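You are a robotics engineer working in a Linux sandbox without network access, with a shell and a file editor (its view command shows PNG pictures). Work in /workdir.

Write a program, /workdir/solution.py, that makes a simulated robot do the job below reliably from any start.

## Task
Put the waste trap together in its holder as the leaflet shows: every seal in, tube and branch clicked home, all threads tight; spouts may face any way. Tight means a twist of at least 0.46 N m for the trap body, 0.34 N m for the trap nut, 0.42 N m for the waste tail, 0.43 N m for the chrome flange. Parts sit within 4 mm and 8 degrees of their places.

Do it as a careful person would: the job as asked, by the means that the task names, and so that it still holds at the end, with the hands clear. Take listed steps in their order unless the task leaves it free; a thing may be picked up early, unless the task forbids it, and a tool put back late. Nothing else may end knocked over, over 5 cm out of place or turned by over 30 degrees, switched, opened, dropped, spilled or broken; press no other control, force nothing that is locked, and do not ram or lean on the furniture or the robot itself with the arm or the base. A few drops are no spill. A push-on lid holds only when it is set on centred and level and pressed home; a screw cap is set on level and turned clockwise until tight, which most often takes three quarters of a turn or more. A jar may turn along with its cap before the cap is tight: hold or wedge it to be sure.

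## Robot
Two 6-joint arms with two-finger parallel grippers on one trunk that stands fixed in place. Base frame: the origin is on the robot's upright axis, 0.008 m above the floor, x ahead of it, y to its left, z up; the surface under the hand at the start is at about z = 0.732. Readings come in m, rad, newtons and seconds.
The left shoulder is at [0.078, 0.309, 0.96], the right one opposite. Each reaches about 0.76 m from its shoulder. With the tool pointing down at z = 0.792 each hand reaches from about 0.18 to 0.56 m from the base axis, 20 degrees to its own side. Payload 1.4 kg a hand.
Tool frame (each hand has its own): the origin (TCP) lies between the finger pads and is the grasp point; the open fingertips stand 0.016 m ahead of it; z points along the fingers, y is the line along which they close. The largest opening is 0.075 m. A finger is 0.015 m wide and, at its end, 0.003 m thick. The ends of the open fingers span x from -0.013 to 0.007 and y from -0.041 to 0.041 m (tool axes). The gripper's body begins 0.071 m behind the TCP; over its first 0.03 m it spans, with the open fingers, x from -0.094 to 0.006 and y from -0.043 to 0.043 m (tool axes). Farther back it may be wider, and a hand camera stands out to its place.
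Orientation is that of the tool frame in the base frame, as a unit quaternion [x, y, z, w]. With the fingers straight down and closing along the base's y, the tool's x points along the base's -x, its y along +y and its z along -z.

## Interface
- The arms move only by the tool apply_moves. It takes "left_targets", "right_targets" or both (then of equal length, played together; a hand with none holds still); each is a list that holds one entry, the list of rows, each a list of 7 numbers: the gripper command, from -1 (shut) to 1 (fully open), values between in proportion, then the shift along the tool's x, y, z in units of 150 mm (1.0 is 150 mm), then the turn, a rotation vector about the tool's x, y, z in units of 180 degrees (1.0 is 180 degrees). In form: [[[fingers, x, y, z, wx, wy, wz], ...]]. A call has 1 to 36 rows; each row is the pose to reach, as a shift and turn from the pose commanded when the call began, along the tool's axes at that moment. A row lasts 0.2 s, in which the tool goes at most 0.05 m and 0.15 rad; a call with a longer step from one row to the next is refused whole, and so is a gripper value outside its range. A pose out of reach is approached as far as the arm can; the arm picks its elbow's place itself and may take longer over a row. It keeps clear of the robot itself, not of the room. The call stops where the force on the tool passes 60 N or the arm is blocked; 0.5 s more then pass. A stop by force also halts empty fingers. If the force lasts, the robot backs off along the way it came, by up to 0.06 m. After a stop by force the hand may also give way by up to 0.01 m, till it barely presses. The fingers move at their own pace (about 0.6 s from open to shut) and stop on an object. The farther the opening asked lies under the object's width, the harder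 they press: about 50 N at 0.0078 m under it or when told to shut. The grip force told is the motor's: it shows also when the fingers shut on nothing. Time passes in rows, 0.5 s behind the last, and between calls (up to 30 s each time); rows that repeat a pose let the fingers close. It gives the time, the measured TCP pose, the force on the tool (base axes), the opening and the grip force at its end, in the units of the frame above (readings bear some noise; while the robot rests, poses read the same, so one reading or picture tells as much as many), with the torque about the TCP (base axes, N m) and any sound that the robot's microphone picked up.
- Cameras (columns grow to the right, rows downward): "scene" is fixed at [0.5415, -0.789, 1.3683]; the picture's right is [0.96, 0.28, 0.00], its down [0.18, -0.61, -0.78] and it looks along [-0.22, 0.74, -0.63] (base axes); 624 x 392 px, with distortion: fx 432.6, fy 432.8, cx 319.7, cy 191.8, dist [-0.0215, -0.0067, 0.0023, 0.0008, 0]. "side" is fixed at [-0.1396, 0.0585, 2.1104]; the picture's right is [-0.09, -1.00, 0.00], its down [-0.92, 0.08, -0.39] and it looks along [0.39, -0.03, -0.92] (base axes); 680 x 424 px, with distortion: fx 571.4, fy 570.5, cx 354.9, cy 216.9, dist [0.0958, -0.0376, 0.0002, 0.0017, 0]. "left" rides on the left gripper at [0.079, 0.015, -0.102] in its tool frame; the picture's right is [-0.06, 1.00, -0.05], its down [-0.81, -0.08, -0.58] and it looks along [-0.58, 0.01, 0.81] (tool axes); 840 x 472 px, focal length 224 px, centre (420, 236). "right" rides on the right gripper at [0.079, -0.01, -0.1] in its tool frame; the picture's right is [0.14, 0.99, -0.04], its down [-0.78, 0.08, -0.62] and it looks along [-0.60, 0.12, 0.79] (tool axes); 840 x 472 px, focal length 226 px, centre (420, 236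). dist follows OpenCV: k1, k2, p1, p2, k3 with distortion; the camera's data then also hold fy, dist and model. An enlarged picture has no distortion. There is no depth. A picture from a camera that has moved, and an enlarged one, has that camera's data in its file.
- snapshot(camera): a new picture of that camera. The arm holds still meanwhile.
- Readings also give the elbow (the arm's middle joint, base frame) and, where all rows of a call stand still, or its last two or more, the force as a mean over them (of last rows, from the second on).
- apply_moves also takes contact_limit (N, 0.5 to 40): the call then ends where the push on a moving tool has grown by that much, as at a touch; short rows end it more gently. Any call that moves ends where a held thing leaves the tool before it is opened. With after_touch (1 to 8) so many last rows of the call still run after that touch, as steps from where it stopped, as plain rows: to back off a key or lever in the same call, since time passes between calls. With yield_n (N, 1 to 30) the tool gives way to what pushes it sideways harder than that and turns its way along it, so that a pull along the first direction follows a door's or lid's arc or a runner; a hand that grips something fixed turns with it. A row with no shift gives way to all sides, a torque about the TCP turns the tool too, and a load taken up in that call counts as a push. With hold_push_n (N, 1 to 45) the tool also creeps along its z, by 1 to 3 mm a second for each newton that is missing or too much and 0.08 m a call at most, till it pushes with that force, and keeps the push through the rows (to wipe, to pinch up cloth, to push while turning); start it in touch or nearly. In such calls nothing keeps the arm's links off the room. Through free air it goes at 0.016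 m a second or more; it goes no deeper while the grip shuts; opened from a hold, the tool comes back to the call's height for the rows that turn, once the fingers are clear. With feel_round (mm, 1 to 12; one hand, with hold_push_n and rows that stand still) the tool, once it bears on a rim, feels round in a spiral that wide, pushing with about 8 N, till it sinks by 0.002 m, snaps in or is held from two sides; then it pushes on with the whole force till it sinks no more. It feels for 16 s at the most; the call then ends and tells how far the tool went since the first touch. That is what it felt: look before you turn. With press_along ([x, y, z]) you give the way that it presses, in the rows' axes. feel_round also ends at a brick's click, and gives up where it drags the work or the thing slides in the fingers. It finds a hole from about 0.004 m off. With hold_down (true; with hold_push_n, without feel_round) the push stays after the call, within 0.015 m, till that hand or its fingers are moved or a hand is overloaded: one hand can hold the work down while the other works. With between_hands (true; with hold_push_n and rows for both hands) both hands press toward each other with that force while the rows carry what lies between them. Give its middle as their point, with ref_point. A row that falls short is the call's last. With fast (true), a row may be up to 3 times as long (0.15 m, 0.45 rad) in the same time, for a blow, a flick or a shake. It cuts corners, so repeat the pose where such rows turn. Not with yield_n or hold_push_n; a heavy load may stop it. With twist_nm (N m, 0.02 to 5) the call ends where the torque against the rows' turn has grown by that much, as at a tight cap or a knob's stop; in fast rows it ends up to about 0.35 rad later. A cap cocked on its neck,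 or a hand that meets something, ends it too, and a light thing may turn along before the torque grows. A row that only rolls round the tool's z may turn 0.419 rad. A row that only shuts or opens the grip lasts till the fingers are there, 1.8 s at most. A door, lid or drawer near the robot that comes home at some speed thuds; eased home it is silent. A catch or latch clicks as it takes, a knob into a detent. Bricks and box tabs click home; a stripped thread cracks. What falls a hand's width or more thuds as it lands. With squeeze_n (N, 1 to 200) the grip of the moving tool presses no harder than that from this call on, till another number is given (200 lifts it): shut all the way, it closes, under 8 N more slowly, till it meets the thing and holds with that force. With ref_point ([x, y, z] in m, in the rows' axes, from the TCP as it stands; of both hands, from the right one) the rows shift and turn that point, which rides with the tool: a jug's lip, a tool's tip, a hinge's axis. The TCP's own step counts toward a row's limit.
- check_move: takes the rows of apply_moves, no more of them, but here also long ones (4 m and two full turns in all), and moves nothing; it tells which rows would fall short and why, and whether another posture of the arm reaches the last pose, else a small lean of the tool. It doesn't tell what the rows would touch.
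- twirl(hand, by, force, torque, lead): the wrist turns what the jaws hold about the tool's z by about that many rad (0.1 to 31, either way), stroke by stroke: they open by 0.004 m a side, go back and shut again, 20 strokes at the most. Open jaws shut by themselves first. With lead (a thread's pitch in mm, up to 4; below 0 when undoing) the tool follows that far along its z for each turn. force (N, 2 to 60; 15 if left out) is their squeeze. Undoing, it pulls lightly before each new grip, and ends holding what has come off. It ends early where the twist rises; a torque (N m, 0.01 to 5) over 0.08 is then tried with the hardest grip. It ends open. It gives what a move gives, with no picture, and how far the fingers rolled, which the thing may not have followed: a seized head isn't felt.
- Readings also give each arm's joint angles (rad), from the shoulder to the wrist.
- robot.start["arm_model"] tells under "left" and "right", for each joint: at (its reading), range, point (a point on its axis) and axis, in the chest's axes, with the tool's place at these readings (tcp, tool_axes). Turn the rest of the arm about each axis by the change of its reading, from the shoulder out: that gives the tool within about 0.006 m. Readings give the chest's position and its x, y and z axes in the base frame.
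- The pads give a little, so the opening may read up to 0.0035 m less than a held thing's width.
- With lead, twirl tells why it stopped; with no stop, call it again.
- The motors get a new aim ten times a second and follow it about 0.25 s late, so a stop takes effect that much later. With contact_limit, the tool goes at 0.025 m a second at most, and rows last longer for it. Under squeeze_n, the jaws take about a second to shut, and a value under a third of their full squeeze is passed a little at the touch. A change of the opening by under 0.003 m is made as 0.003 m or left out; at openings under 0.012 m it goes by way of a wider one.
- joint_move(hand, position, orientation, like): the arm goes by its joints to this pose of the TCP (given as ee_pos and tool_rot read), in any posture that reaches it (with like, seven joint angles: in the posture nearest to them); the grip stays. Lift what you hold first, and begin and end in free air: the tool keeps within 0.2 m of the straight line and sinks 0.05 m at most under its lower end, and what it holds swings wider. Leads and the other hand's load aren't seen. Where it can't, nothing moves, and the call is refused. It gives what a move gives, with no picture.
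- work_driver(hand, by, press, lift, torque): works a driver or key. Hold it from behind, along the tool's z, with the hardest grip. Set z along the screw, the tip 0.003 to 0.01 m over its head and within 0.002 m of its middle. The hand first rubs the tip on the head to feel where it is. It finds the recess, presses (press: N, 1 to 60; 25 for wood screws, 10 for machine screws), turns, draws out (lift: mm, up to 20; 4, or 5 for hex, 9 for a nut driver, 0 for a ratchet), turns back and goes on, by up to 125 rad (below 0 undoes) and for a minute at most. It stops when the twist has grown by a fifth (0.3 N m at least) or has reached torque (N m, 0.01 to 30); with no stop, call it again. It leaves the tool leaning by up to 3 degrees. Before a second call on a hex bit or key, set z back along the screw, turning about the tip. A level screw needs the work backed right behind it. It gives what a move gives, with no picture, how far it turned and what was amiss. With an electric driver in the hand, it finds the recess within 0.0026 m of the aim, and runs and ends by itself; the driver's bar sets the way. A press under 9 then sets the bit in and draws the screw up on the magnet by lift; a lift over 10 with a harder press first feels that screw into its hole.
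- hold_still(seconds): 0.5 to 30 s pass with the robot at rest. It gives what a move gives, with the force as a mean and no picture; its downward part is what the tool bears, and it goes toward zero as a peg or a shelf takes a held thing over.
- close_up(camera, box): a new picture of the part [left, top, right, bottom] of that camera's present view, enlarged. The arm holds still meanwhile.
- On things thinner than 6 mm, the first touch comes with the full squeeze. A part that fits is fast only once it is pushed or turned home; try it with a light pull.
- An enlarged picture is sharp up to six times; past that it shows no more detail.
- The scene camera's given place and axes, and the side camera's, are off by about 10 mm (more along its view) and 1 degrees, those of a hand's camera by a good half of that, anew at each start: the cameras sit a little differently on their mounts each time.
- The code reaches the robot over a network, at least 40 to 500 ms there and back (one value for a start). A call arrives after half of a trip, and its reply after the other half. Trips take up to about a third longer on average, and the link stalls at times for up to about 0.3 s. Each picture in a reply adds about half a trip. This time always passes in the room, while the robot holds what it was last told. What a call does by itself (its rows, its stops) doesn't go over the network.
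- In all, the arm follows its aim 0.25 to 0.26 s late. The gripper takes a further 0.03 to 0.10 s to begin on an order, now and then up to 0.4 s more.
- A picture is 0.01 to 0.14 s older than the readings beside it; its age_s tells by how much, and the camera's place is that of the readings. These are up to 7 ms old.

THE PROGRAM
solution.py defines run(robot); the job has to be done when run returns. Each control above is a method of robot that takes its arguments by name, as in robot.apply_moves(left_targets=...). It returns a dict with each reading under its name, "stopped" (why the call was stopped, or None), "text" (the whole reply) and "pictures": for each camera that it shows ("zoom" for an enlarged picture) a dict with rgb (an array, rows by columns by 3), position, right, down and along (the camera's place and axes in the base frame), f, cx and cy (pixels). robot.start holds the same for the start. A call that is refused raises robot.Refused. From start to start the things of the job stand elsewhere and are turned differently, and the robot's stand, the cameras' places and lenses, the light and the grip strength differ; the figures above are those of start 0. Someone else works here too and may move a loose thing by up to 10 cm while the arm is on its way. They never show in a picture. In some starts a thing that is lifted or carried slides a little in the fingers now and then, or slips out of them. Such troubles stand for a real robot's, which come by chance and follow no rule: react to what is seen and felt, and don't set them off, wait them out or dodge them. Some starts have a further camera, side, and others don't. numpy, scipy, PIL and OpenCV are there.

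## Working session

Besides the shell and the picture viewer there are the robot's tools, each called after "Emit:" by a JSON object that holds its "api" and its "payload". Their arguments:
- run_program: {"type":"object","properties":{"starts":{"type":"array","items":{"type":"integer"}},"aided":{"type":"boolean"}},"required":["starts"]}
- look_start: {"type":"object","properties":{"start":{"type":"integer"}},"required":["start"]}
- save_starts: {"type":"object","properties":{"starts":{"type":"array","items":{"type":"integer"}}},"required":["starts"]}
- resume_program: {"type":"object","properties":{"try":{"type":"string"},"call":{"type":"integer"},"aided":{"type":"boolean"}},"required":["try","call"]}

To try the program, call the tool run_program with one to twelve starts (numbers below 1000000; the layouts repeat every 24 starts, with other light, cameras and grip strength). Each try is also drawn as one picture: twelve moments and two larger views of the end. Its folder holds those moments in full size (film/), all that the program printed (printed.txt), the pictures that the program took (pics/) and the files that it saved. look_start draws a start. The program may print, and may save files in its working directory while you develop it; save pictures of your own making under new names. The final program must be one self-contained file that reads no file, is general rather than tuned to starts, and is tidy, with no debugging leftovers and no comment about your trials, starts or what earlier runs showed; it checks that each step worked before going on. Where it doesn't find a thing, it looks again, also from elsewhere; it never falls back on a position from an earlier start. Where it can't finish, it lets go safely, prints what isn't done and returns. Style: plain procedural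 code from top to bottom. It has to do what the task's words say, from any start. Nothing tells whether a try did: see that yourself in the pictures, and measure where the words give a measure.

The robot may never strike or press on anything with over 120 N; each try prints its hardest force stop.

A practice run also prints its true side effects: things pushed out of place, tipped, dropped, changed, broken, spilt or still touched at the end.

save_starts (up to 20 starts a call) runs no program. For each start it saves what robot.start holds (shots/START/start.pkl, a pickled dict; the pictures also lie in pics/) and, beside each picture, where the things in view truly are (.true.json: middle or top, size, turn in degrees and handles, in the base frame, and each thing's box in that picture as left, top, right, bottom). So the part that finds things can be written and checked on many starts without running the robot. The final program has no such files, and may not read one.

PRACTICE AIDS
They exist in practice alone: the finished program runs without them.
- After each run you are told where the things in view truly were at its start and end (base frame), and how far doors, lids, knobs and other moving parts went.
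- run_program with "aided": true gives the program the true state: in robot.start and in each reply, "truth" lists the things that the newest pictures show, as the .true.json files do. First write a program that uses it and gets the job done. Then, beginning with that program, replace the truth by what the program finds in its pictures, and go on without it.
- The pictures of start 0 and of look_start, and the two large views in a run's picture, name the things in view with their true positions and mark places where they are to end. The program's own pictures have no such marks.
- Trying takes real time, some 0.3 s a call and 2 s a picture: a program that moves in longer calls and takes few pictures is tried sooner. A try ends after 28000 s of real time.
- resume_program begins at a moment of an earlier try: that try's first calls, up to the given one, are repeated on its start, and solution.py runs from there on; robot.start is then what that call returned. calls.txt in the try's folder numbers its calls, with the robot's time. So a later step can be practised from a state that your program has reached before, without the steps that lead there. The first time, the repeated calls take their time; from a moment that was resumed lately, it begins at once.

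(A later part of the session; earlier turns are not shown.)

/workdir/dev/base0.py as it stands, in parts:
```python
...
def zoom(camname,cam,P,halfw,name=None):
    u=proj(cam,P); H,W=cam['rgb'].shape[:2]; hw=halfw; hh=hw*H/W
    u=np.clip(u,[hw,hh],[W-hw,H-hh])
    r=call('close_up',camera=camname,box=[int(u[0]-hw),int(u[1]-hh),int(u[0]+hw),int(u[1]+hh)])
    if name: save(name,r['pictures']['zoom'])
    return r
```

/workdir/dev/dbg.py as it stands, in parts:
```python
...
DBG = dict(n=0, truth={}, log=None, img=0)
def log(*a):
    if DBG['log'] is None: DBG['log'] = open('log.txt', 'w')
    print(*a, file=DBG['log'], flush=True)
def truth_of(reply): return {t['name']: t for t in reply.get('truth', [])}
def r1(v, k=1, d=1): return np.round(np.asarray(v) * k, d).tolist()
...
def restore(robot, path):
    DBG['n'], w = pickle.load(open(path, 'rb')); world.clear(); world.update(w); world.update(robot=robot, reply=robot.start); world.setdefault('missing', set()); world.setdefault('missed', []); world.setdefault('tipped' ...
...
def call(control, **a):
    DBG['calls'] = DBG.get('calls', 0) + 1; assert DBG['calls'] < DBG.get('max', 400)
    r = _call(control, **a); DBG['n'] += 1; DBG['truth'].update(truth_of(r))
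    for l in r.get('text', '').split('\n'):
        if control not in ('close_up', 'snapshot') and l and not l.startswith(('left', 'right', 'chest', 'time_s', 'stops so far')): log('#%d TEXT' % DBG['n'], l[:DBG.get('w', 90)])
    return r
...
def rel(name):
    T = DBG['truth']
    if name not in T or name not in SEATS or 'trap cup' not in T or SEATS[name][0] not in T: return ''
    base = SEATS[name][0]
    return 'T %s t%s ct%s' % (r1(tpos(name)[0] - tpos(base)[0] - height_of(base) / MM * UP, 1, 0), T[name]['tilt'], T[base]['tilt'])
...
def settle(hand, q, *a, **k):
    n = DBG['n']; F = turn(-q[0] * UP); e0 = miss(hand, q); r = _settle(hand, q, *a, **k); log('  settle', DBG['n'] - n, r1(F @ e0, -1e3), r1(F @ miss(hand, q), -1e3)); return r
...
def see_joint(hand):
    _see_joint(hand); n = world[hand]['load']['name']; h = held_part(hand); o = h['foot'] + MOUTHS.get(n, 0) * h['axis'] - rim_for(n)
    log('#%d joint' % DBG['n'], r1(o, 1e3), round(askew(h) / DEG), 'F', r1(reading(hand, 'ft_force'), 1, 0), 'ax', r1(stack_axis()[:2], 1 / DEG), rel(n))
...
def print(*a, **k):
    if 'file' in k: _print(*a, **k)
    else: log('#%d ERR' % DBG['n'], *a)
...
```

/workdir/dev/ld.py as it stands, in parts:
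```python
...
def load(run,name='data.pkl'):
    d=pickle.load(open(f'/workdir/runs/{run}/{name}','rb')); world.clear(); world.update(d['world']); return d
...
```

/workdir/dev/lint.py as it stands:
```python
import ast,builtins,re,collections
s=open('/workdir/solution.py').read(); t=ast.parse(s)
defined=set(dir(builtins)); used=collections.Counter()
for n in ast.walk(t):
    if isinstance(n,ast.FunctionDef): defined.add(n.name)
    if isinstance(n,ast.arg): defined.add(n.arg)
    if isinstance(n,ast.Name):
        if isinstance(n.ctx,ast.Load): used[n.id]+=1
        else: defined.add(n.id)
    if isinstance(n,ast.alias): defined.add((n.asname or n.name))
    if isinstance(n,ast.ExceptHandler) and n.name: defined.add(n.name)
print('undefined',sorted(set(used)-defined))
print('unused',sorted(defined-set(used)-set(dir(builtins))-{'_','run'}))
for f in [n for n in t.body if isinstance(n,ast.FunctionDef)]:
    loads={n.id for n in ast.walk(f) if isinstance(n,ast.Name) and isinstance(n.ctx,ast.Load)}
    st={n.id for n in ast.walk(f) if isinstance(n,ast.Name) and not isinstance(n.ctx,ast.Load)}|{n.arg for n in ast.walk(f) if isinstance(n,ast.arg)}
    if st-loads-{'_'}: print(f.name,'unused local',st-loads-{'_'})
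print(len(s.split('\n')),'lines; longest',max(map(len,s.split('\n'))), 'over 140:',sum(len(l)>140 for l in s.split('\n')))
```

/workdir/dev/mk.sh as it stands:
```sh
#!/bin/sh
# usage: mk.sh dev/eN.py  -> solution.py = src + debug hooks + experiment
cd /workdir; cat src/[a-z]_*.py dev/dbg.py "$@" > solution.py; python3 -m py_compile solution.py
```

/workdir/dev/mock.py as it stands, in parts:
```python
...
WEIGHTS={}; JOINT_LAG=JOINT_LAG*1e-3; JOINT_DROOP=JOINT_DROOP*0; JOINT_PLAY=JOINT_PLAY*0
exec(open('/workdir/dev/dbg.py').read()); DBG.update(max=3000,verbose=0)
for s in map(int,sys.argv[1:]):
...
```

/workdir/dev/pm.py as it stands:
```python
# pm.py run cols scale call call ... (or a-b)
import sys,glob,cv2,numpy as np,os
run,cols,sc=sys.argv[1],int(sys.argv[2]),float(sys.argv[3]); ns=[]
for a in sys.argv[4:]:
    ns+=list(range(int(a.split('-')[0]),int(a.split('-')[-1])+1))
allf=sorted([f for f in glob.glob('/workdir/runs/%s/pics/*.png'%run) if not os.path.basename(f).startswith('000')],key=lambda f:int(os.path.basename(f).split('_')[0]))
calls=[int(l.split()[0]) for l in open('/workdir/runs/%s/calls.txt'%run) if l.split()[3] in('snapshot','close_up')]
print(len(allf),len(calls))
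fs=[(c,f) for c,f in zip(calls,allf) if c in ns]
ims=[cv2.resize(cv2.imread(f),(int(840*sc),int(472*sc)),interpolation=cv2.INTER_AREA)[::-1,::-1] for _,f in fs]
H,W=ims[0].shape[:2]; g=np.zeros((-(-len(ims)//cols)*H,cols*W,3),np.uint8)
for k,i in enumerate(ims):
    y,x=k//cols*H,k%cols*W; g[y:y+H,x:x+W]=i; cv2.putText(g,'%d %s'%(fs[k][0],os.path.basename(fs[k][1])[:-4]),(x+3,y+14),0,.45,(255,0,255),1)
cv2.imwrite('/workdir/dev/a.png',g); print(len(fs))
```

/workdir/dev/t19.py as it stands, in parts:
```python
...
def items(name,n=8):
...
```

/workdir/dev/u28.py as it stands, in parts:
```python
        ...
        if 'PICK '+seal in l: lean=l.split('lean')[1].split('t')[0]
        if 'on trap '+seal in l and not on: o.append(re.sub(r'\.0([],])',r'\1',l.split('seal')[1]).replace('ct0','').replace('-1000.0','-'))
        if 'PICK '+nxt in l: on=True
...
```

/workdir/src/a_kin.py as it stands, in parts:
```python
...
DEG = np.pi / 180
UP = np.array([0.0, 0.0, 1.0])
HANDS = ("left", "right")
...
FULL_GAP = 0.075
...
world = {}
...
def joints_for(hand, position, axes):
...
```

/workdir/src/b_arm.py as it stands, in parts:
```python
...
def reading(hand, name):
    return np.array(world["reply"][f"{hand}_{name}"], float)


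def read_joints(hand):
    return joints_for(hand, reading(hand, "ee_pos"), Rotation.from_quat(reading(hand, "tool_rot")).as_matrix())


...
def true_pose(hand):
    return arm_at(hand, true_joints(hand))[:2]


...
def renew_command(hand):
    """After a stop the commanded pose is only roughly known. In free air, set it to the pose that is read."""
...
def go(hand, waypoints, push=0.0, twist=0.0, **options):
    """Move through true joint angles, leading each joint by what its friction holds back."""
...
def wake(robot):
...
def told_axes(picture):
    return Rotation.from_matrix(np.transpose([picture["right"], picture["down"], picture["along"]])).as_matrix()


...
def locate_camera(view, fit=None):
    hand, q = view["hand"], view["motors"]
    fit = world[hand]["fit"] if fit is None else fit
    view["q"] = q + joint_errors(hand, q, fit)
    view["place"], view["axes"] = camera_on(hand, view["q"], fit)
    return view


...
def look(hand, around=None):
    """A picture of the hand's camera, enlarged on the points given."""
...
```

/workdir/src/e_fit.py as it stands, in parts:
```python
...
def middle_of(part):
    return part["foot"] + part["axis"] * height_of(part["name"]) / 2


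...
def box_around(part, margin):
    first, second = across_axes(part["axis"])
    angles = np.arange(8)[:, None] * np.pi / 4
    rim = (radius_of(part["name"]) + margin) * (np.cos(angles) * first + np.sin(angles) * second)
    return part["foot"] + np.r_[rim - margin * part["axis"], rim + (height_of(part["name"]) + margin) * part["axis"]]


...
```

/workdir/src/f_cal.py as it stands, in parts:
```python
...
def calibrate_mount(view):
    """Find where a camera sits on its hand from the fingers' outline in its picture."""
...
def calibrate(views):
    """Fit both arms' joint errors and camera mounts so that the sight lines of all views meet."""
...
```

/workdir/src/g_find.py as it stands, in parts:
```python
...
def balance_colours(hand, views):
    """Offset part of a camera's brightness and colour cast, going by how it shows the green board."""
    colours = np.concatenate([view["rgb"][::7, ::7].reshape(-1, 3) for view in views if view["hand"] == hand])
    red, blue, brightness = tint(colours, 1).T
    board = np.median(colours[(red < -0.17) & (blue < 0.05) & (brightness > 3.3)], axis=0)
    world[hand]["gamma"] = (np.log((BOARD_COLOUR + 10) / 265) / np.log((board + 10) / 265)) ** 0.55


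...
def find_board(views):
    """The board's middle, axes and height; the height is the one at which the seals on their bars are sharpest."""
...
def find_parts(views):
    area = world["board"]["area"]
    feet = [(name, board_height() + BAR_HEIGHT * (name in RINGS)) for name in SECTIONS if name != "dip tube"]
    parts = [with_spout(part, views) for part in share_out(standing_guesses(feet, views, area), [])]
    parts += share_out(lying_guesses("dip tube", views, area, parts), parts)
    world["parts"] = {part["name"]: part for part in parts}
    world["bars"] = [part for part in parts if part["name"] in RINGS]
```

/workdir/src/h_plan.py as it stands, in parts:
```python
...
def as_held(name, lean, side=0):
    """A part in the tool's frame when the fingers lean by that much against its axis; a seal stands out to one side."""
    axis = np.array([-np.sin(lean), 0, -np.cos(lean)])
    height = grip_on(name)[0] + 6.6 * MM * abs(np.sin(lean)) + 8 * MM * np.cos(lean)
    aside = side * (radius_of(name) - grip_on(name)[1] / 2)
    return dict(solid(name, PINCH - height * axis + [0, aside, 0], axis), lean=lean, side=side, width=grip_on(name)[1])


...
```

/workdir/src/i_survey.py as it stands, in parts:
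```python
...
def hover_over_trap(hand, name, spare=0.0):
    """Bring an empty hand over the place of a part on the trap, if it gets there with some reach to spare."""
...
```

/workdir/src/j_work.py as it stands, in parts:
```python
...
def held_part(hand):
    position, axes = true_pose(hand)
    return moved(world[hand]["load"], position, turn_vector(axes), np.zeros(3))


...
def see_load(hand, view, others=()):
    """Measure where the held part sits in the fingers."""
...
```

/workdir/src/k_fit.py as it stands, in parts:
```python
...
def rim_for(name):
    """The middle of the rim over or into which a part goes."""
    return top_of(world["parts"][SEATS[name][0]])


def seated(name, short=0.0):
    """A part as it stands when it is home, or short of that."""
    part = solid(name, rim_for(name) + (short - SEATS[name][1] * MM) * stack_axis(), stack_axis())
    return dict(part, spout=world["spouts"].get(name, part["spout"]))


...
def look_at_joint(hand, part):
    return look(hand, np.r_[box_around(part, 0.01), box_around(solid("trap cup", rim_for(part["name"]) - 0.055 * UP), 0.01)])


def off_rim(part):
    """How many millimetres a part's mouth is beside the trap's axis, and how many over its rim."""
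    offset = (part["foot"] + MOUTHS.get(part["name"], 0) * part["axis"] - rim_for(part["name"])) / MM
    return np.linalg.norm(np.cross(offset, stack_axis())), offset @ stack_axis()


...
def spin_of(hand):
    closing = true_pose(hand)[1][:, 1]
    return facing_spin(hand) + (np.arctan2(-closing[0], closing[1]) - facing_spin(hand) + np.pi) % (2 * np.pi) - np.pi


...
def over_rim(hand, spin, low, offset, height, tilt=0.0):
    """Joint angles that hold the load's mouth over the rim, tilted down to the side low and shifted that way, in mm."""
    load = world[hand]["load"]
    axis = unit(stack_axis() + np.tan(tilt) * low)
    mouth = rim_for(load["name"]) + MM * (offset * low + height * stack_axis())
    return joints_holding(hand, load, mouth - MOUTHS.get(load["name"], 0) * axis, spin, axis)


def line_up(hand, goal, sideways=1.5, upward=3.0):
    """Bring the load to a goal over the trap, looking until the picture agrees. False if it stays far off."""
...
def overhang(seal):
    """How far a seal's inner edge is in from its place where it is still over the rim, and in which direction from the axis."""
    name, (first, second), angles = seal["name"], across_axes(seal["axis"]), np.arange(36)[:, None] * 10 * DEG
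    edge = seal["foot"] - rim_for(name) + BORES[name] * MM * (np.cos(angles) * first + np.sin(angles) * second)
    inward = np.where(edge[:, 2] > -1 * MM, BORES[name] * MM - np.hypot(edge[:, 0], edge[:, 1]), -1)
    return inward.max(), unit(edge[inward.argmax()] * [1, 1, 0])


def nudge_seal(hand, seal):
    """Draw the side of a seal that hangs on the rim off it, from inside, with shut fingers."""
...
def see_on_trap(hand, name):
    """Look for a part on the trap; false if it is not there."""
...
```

```bash
cd /workdir && cat > dev/u33.py <<'EOF'
exec(open('/workdir/dev/ld.py').read())
import json,types
run,s=sys.argv[1],sys.argv[1].split('start')[1]
start=pickle.load(open('/workdir/shots/%s/start.pkl'%s,'rb'))
wake(types.SimpleNamespace(start=start))
allf=sorted([f for f in glob.glob('/workdir/runs/%s/pics/*.png'%run) if not os.path.basename(f).startswith('000')],key=lambda f:int(os.path.basename(f).split('_')[0]))
def view(f,hand,gap=.05):
    p=json.load(open(f[:-3]+'json')); place,frame=world[hand]['mount']; axes=told_axes(p)@frame.T
    return locate_camera(dict(hand=hand,rgb=cv2.imread(f)[:,:,::-1].copy(),f=p['f'],gap=gap,centre=np.array([p['cx'],p['cy']])-.5,motors=joints_for(hand,p['position']-axes@place,axes)))
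views=[]
for f in allf:
    k=f[:-4].split('_')[-1]
    if k!='zoom': hand=k; views.append(view(f,hand))
    else: print(hand,calibrate_mount(view(f,hand)))
    if len(views)==28: break
for h in HANDS: balance_colours(h,views)
calibrate([locate_camera(v) for v in views]); calibrate(views); find_board(views); find_parts(views)
print({n:np.round(p['foot'],3).tolist() for n,p in world['parts'].items()})
pickle.dump((0,{k:v for k,v in world.items() if k not in('robot','reply','filled','within')}),open('/workdir/dev/w%s.pkl'%s,'wb'))
EOF
time python3 dev/u33.py 047_start201; sed -n 346,360p runs/047_start201/calls.txt | tr '\n' ';'
```

```text
left True
right True
{'blue washer': [0.492, 0.225, 0.763], 'waste tail': [0.578, 0.284, 0.755], 'chrome flange': [0.639, 0.092, 0.753], 'yellow slip ring': [0.411, -0.229, 0.761], 'trap nut': [0.339, -0.291, 0.753], 'trap cup': [0.579, -0.025, 0.753], 'orange sink seal': [0.482, -0.336, 0.759], 'red pipe seal': [0.587, 0.206, 0.761], 'hose branch': [0.404, 0.023, 0.755], 'trap body': [0.452, -0.121, 0.753], 'overflow collar': [0.585, -0.358, 0.751], 'basin stopper': [0.753, 0.222, 0.751], 'black cup seal': [0.473, 0.125, 0.761], 'dip tube': [0.461, -0.004, 0.769]}
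346 734.1 s apply_moves;347 739.4 s apply_moves;348 739.8 s close_up;349 746.9 s apply_moves;350 747.3 s close_up;351 753.1 s apply_moves;352 757.3 s apply_moves;353 757.9 s close_up;354 759.9 s apply_moves;355 761.2 s apply_moves;356 762.8 s apply_moves;357 763.2 s close_up;358 767.3 s apply_moves;359 767.7 s close_up;360 770.0 s apply_moves;
real	0m44.954s
user	0m53.537s
sys	0m2.300s
```

```bash
cd /workdir && python3 - <<'EOF'
s=open('/workdir/dev/dbg.py').read()
s=s.replace("not l.startswith(('left', 'right', 'chest', 'time_s', 'stops so far'))","not l.startswith(('left_', 'right_', 'left joints', 'right joints', 'chest', 'time_s', 'stops so far'))")
open('/workdir/dev/dbg.py','w').write(s)
EOF
cat > dev/e20.py <<'EOF'
def setup(robot):
    restore(robot, '/workdir/dev/w201.pkl'); DBG.update(max=250, verbose=0, w=200); DBG['truth'].update(truth_of(robot.start))
    DBG['truth'].setdefault('trap cup', dict(centre=[.58, -.012, .781], tilt=0, yaw=0))
    for n in ('black cup seal', 'trap body', 'dip tube'):
        world['parts'][n] = seated(n); world['fitted'].append(n)
    world['parts']['red pipe seal'] = seated('red pipe seal', .040); world['fitted'].append('red pipe seal')
    del world['parts']['yellow slip ring']
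    world['left'].update(aim=read_joints('left'), stopped=True, gap=FULL_GAP); renew_command('right'); world['right']['gap'] = 0
    lean = np.arccos(-true_pose('right')[1][2, 2]); log('lean', lean / DEG)
    world['right']['load'] = as_held('yellow slip ring', lean)
    see_load('right', look('right', box_around(held_part('right'), 0.012))); see_joint('right'); see_joint('right')
def peek(hand, tag):
    look_at_joint(hand, seated('red pipe seal', .045)); T = DBG['truth']
    log('#%d' % DBG['n'], tag, r1(reading(hand, 'ft_force')), 'Y', rel('yellow slip ring'), 'R', rel('red pipe seal'))
EOF
cat > dev/e21.py <<'EOF'
def run(robot):
    setup(robot); hand = 'right'; spin = spin_of(hand)
    at = lambda h, turn=0: over_rim(hand, spin + turn * DEG, UP, 0, h)
    for trial in range(2):
        go(hand, [at(h) for h in (18, 13, 11, 10)], speed=0.5); line_up(hand, lambda: at(10), 1.2); settle(hand, at(4), 1.0, 2.5, 3)
        for k, push in enumerate((3, 8, 12, 16, 20, 25, 30)):
            h = off_rim(held_part(hand))[1]
            go(hand, [at(h, 3 * (-1) ** k), at(h)], push); peek(hand, 'push %d' % push)
            if off_rim(held_part(hand))[1] < -4: return
        go(hand, [at(h)] * 3 + [at(10), at(16)], [15, 6, 0, 0, 0])
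EOF
sh dev/mk.sh dev/e20.py dev/e21.py
```

```text
(no output)
```

Emit:
{"api": "resume_program", "payload": {"try": "047_start201", "call": 359, "aided": true}}

```text
start 201: the program ran to its end; ended at 799 s after 28 calls; force stops 0; side effects: st slip is still touched; picture: runs/052_start201/film.png
truly, at the start (base frame, m): black cup seal middle [0.471, 0.135, 0.765], turned -104.0 degrees; red pipe seal middle [0.584, 0.217, 0.766], turned 57.0 degrees; yellow slip ring middle [0.418, -0.218, 0.765], turned 54.0 degrees; blue washer middle [0.488, 0.235, 0.765], turned -108.0 degrees; overflow collar middle [0.593, -0.331, 0.765], turned 87.0 degrees; orange sink seal middle [0.49, -0.321, 0.766], turned -113.0 degrees; basin stopper middle [0.751, 0.238, 0.769], turned -111.0 degrees; trap body middle [0.467, -0.11, 0.788], turned 2.0 degrees; dip tube middle [0.471, 0.039, 0.771], turned 166.0 degrees; trap nut middle [0.347, -0.281, 0.767], turned -1.0 degrees; hose branch middle [0.396, 0.024, 0.783], turned -142.0 degrees; waste tail middle [0.572, 0.294, 0.776], turned 167.0 degrees; chrome flange middle [0.638, 0.105, 0.769], turned 46.0 degrees
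truly, at the end (base frame, m): black cup seal middle [0.58, -0.012, 0.793], turned -80.0 degrees; red pipe seal middle [0.579, -0.01, 0.902], turned -29.0 degrees; yellow slip ring middle [0.581, -0.013, 0.909], turned 21.0 degrees; blue washer middle [0.488, 0.235, 0.765], turned -108.0 degrees; overflow collar middle [0.593, -0.331, 0.765], turned 87.0 degrees; orange sink seal middle [0.49, -0.321, 0.766], turned -113.0 degrees; basin stopper middle [0.751, 0.238, 0.769], turned -111.0 degrees; trap body middle [0.57, -0.006, 0.828], turned 152.0 degrees; dip tube middle [0.58, -0.012, 0.869], turned 164.0 degrees; trap nut middle [0.347, -0.281, 0.767], turned -1.0 degrees; hose branch middle [0.396, 0.024, 0.783], turned -142.0 degrees; waste tail middle [0.503, 0.326, 0.776], turned 162.0 degrees; chrome flange middle [0.638, 0.105, 0.769], turned 46.0 degrees; trap cup middle [0.58, -0.012, 0.781], turned -99.0 degrees; green work board middle [0.538, -0.005, 0.758], turned -99.0 degrees; leaflet middle [0.828, -0.04, 0.877], turned -98.0 degrees
```

```bash
cd /workdir && cp dev/solution_047.py solution.py; cat $(ls -d runs/*_start201 | tail -1)/log.txt | sed 's/\.0\([],]\)/\1/g' | cut -c1-150
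```

```text
lean 44.613630990428135
#3 joint [2.4, -3.9, 36.8] 0 F [-0, 0, -0] ax [0, 0.4] T [3, -3, 36] t0 ct0
#4 joint [2.6, -3.6, 36.7] 0 F [-0, 0, -0] ax [0, 0.4] T [3, -3, 36] t0 ct0
  settle 2 [-0.1, 1.6, 2.8] [-0.1, -0.7, -1.5]
#8 joint [2.3, -1.3, 7.6] 1 F [1, 1, 0] ax [0, 0.3] T [2, -1, 8] t1 ct0
  settle 3 [1.4, -2.3, -2.4] [-0.3, -0.6, -0.8]
#12 joint [-1.4, -0.9, 9.8] 1 F [-0, 1, -1] ax [0, 0.2] T [-1, 0, 10] t1 ct0
  settle 1 [-1.6, -0.2, -0.2] [0, 0.8, 1]
#14 joint [0.4, 0.1, 11] 1 F [1, 0, 0] ax [0, 0.3] T [1, 1, 11] t1 ct0
  settle 2 [0.4, -0.1, 7] [-0, 0.6, 1.3]
#18 push 3 [-0.6, 0.7, 2.8] Y T [0, 0, 5] t1 ct0 R T [-1, 2, -3] t15 ct0
#20 push 8 [-0.4, 0.5, 10.1] Y T [0, 0, 4] t1 ct0 R T [-1, 2, -4] t14 ct0
#22 push 12 [0, -0.7, 12.9] Y T [0, -1, 4] t1 ct0 R T [-1, 2, -4] t14 ct0
#24 push 16 [-0.1, 0.7, 17.1] Y T [0, -1, 4] t2 ct0 R T [-1, 2, -4] t14 ct0
#26 push 20 [0.1, -0.5, 18.8] Y T [0, -1, 4] t2 ct0 R T [-1, 2, -4] t14 ct0
#28 push 25 [0.2, 1, 24.3] Y T [1, -1, 3] t2 ct0 R T [-1, 2, -4] t14 ct0
```

```bash
cd /workdir && cat > dev/e21.py <<'EOF'
def run(robot):
    setup(robot); hand = 'left'; name = world['fitted'].pop()
    for hand in HANDS[:1]:
        log(hover_over_trap(hand, name), 'lean', np.arccos(-true_pose(hand)[1][2, 2]) / DEG, 'spin', spin_of(hand) / DEG)
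        for k in range(4):
            see_on_trap(hand, name); p = world['parts'][name]
            log('  off', r1(middle_of(p) - rim_for(name), 1e3), 'way', r1(overhang(p)[1]), 'axis', r1(p['axis'], 1, 2))
            if k < 3 and overhang(p)[0] > 0: nudge_seal(hand, p)
            else: break
_s2 = settle
def settle(hand, q, *a, **k):
    _s2(hand, q, *a, **k)
    if hand == 'left': peek(hand, 'tip')
EOF
sh dev/mk.sh dev/e20.py dev/e21.py
```

```text
(no output)
```

Emit:
{"api": "resume_program", "payload": {"try": "047_start201", "call": 359, "aided": true}}

```text
start 201: the program ran to its end; ended at 858 s after 63 calls; force stops 0; side effects: st slip is still touched; picture: runs/053_start201/film.png
truly, at the start (base frame, m): black cup seal middle [0.471, 0.135, 0.765], turned -104.0 degrees; red pipe seal middle [0.584, 0.217, 0.766], turned 57.0 degrees; yellow slip ring middle [0.418, -0.218, 0.765], turned 54.0 degrees; blue washer middle [0.488, 0.235, 0.765], turned -108.0 degrees; overflow collar middle [0.593, -0.331, 0.765], turned 87.0 degrees; orange sink seal middle [0.49, -0.321, 0.766], turned -113.0 degrees; basin stopper middle [0.751, 0.238, 0.769], turned -111.0 degrees; trap body middle [0.467, -0.11, 0.788], turned 2.0 degrees; dip tube middle [0.471, 0.039, 0.771], turned 166.0 degrees; trap nut middle [0.347, -0.281, 0.767], turned -1.0 degrees; hose branch middle [0.396, 0.024, 0.783], turned -142.0 degrees; waste tail middle [0.572, 0.294, 0.776], turned 167.0 degrees; chrome flange middle [0.638, 0.105, 0.769], turned 46.0 degrees
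truly, at the end (base frame, m): black cup seal middle [0.58, -0.012, 0.793], turned -81.0 degrees; red pipe seal middle [0.579, -0.009, 0.903], turned -30.0 degrees; yellow slip ring middle [0.227, -0.481, 1.005], turned -60.0 degrees; blue washer middle [0.488, 0.235, 0.765], turned -108.0 degrees; overflow collar middle [0.593, -0.331, 0.765], turned 87.0 degrees; orange sink seal middle [0.49, -0.321, 0.766], turned -113.0 degrees; basin stopper middle [0.751, 0.238, 0.769], turned -111.0 degrees; trap body middle [0.57, -0.006, 0.828], turned 150.0 degrees; dip tube middle [0.58, -0.012, 0.869], turned 162.0 degrees; trap nut middle [0.347, -0.281, 0.767], turned -1.0 degrees; hose branch middle [0.396, 0.024, 0.783], turned -142.0 degrees; waste tail middle [0.503, 0.326, 0.776], turned 162.0 degrees; chrome flange middle [0.638, 0.105, 0.769], turned 46.0 degrees; trap cup middle [0.58, -0.012, 0.781], turned -99.0 degrees; green work board middle [0.538, -0.005, 0.758], turned -99.0 degrees; leaflet middle [0.828, -0.04, 0.877], turned -98.0 degrees
```

```bash
cd /workdir && cp dev/solution_047.py solution.py; d=$(ls -d runs/*_start201 | tail -1); cat $d/log.txt | sed 's/\.0\([],]\)/\1/g; s/Y T.*R T/R/' | cut -c1-150; cat > dev/pz.py <<'EOF'
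# pz.py dir cols first last : crops round the red seal
import sys,glob,cv2,numpy as np,os
fs=sorted(glob.glob(sys.argv[1]+'/pics/*zoom.png'),key=lambda f:int(os.path.basename(f).split('_')[0]))[int(sys.argv[3]):int(sys.argv[4])]; cols=int(sys.argv[2]); ims=[]
for f in fs:
    i=cv2.imread(f)[::-1,::-1].copy(); b,g,r=np.float32(i).transpose(2,0,1); m=cv2.GaussianBlur(np.float32((r>1.9*g)&(r>1.9*b)),(0,0),45); y,x=np.unravel_index(m.argmax(),m.shape)
    c=cv2.getRectSubPix(i,(280,190),(float(x),float(y))); cv2.putText(c,os.path.basename(f)[:-9],(3,14),0,.45,(255,0,255),1); ims.append(c)
ims+=[0*ims[0]]*(-len(ims)%cols); cv2.imwrite('/workdir/dev/a.png',np.vstack([np.hstack(ims[k:k+cols]) for k in range(0,len(ims),cols)]))
EOF
python3 dev/pz.py $d 4 3 20
```

```text
lean 44.771370550912
#3 joint [2.3, -3.8, 36.8] 0 F [1, 1, 0] ax [0, 0.4] T [3, -3, 36] t0 ct0
#4 joint [2.4, -3.8, 36.8] 0 F [1, 1, 0] ax [0, 0.4] T [3, -3, 36] t0 ct0
True lean 50.33488094814795 spin -32.246921988899835
#8 on trap red pipe seal [1.6, -3.6] 16 0.71 oh 2.2 T [-1, 3, -3] t16 ct0
  off [-0.5, 2.2, -1.2] way [0.2, -1, 0] axis [-0.08, 0.27, 0.96]
  settle 1 [-0.3, 0.6, 2] [-0.3, 0, 0.4]
#11 tip [-1.8, 0.1, -0.1] R [-1, 3, -3] t16 ct0
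  settle 4 [-7.3, 7.4, 0.4] [-0.1, 0.1, -0.8]
#16 tip [-1, 0.6, -0.6] R [-1, 3, -3] t16 ct0
  settle 5 [-7.3, 7.4, -0.8] [3.2, 0.3, 5.2]
#22 tip [0.5, -0.4, 1] R [-1, 3, -3] t16 ct0
#25 on trap red pipe seal [1.6, -3.6] 16 0.72 oh 2.3 T [-1, 2, -3] t16 ct0
  off [-0.6, 2.2, -1.2] way [0.2, -1, 0] axis [-0.07, 0.27, 0.96]
  settle 4 [-0.6, 1, 2.4] [-0.6, 0.9, -1.9]
#31 tip [-1.4, 1.7, -0.7] R [-1, 2, -3] t16 ct0
  settle 3 [-7.6, 8.2, -1.9] [0.8, -0, 0.6]
#35 tip [0.2, -0.2, -1.1] R [-1, 2, -3] t16 ct0
  settle 5 [-6.3, 7.2, 0.6] [1.6, 0.3, 2]
#41 tip [-0.5, 0.9, 2] R [-1, 2, -3] t16 ct1
#44 on trap red pipe seal [1.7, -3.5] 16 0.77 oh 2.3 T [-1, 2, -3] t16 ct0
  off [-0.6, 2.2, -1.1] way [0.2, -1, 0] axis [-0.07, 0.27, 0.96]
  settle 4 [-0.4, 0.6, 4.5] [-0.9, -1.3, -1.1]
#50 tip [2.1, -0.1, 0.1] R [-1, 2, -3] t16 ct0
  settle 3 [-7.8, 6.1, -1.1] [-0.3, -0.5, -1]
#54 tip [0.3, 0.1, 0.1] R [-1, 2, -3] t16 ct0
  settle 5 [-7.4, 6.8, -1] [0.8, -0.5, 2.5]
#60 tip [-1.2, 1, 1] R [0, 1, -3] t14 ct2
#63 on trap red pipe seal [1.5, -3.8] 16 0.75 oh 2.1 T [-1, 3, -3] t16 ct0
  off [-0.3, 2.1, -1.4] way [0.2, -1, 0] axis [-0.07, 0.27, 0.96]
```

View /workdir/dev/a.png

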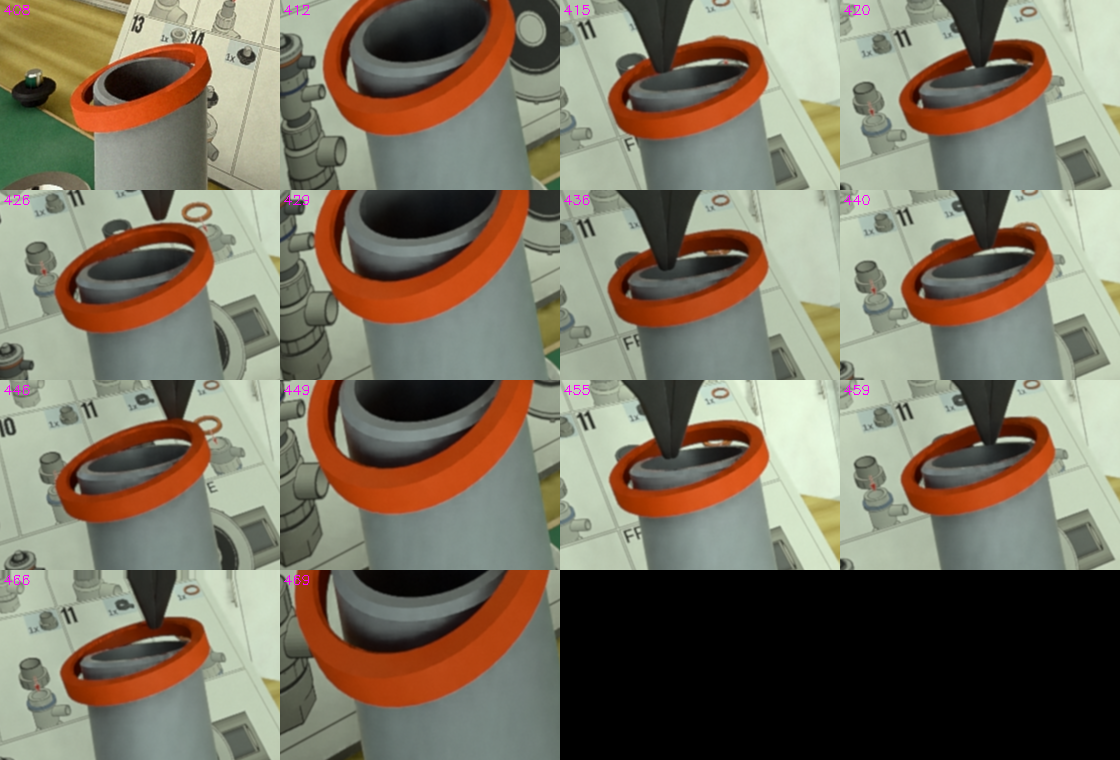

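```bash
cd /workdir; ls; ls src dev | head -150; wc -l src/*; cat dev/final.sh dev/mk.sh
```

```text
__pycache__
dev
pics
runs
shots
solution.py
src
start0
dev:
a.png
an1.py
an2.py
an3.py
an4.py
an5.py
b.png
ba.py
ba2.py
base0.py
c.png
cols.pkl
dbg.py
e1.py
e10.py
e11.py
e12.py
e13.py
e14.py
e15.py
e16.py
e17.py
e18.py
e2.py
e20.py
e21.py
e3.py
e4.py
e5.py
e6.py
e7.py
e8.py
e9.py
ed.py
ends033.pkl
f1.py
f2.py
f3.py
final.sh
fits.pkl
head.txt
idx.pkl
jb.py
kin.py
last.sh
ld.py
lg.sh
lint.py
mk.sh
mock.py
mont.py
o0.txt
o1.txt
ov.py
p1.py
p2.py
p3.py
pm.py
prof.py
pz.py
r1.py
r2.py
r3.py
r4.py
raw.py
rb.py
scenes0.png
scenes1.png
sm.py
solution_047.py
src_028
src_bak_034
src_bak_036
src_bak_041
src_bak_042
src_bak_043
src_bak_044
src_bak_046
src_bak_047
src_bak_1941
stackrows.pkl
sv
t1.py
t10.py
t11.py
t12.py
t13.py
t14.py
t15.py
t16.py
t17.py
t18.py
t19.py
t2.py
t20.py
t21.py
t22.py
t23.py
t24.py
t25.py
t26.py
t27.py
t28.py
t3.py
t4.py
t5.py
t6.py
t7.py
t8.py
t9.py
tab.py
tab2.py
tab3.py
tb.py
truth.py
u1.py
u10.py
u11.py
u12.py
u13.py
u14.py
u15.py
u16.py
u17.py
u18.py
u19.py
u2.py
u20.py
u21.py
u22.py
u23.py
u24.py
u25.py
u26.py
u27.py
u28.py
u3.py
u30.py
u31.py
u32.py
u33.py
u4.py
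u5.py
u6.py
u7.py
u8.py
u9.py
w201.pkl
x.py
    98 src/a_kin.py
   266 src/b_arm.py
    64 src/d_shape.py
   261 src/e_fit.py
   114 src/f_cal.py
   260 src/g_find.py
   288 src/h_plan.py
   110 src/i_survey.py
   336 src/j_work.py
   486 src/k_fit.py
    18 src/z_main.py
  2301 total
#!/bin/sh
cd /workdir; cat dev/head.txt src/[a-z]_*.py | grep -vE "^\s*(log\(|dbg_views\()|# dev$" > solution.py; python3 -m py_compile solution.py; python3 dev/lint.py
#!/bin/sh
# usage: mk.sh dev/eN.py  -> solution.py = src + debug hooks + experiment
cd /workdir; cat src/[a-z]_*.py dev/dbg.py "$@" > solution.py; python3 -m py_compile solution.py
```

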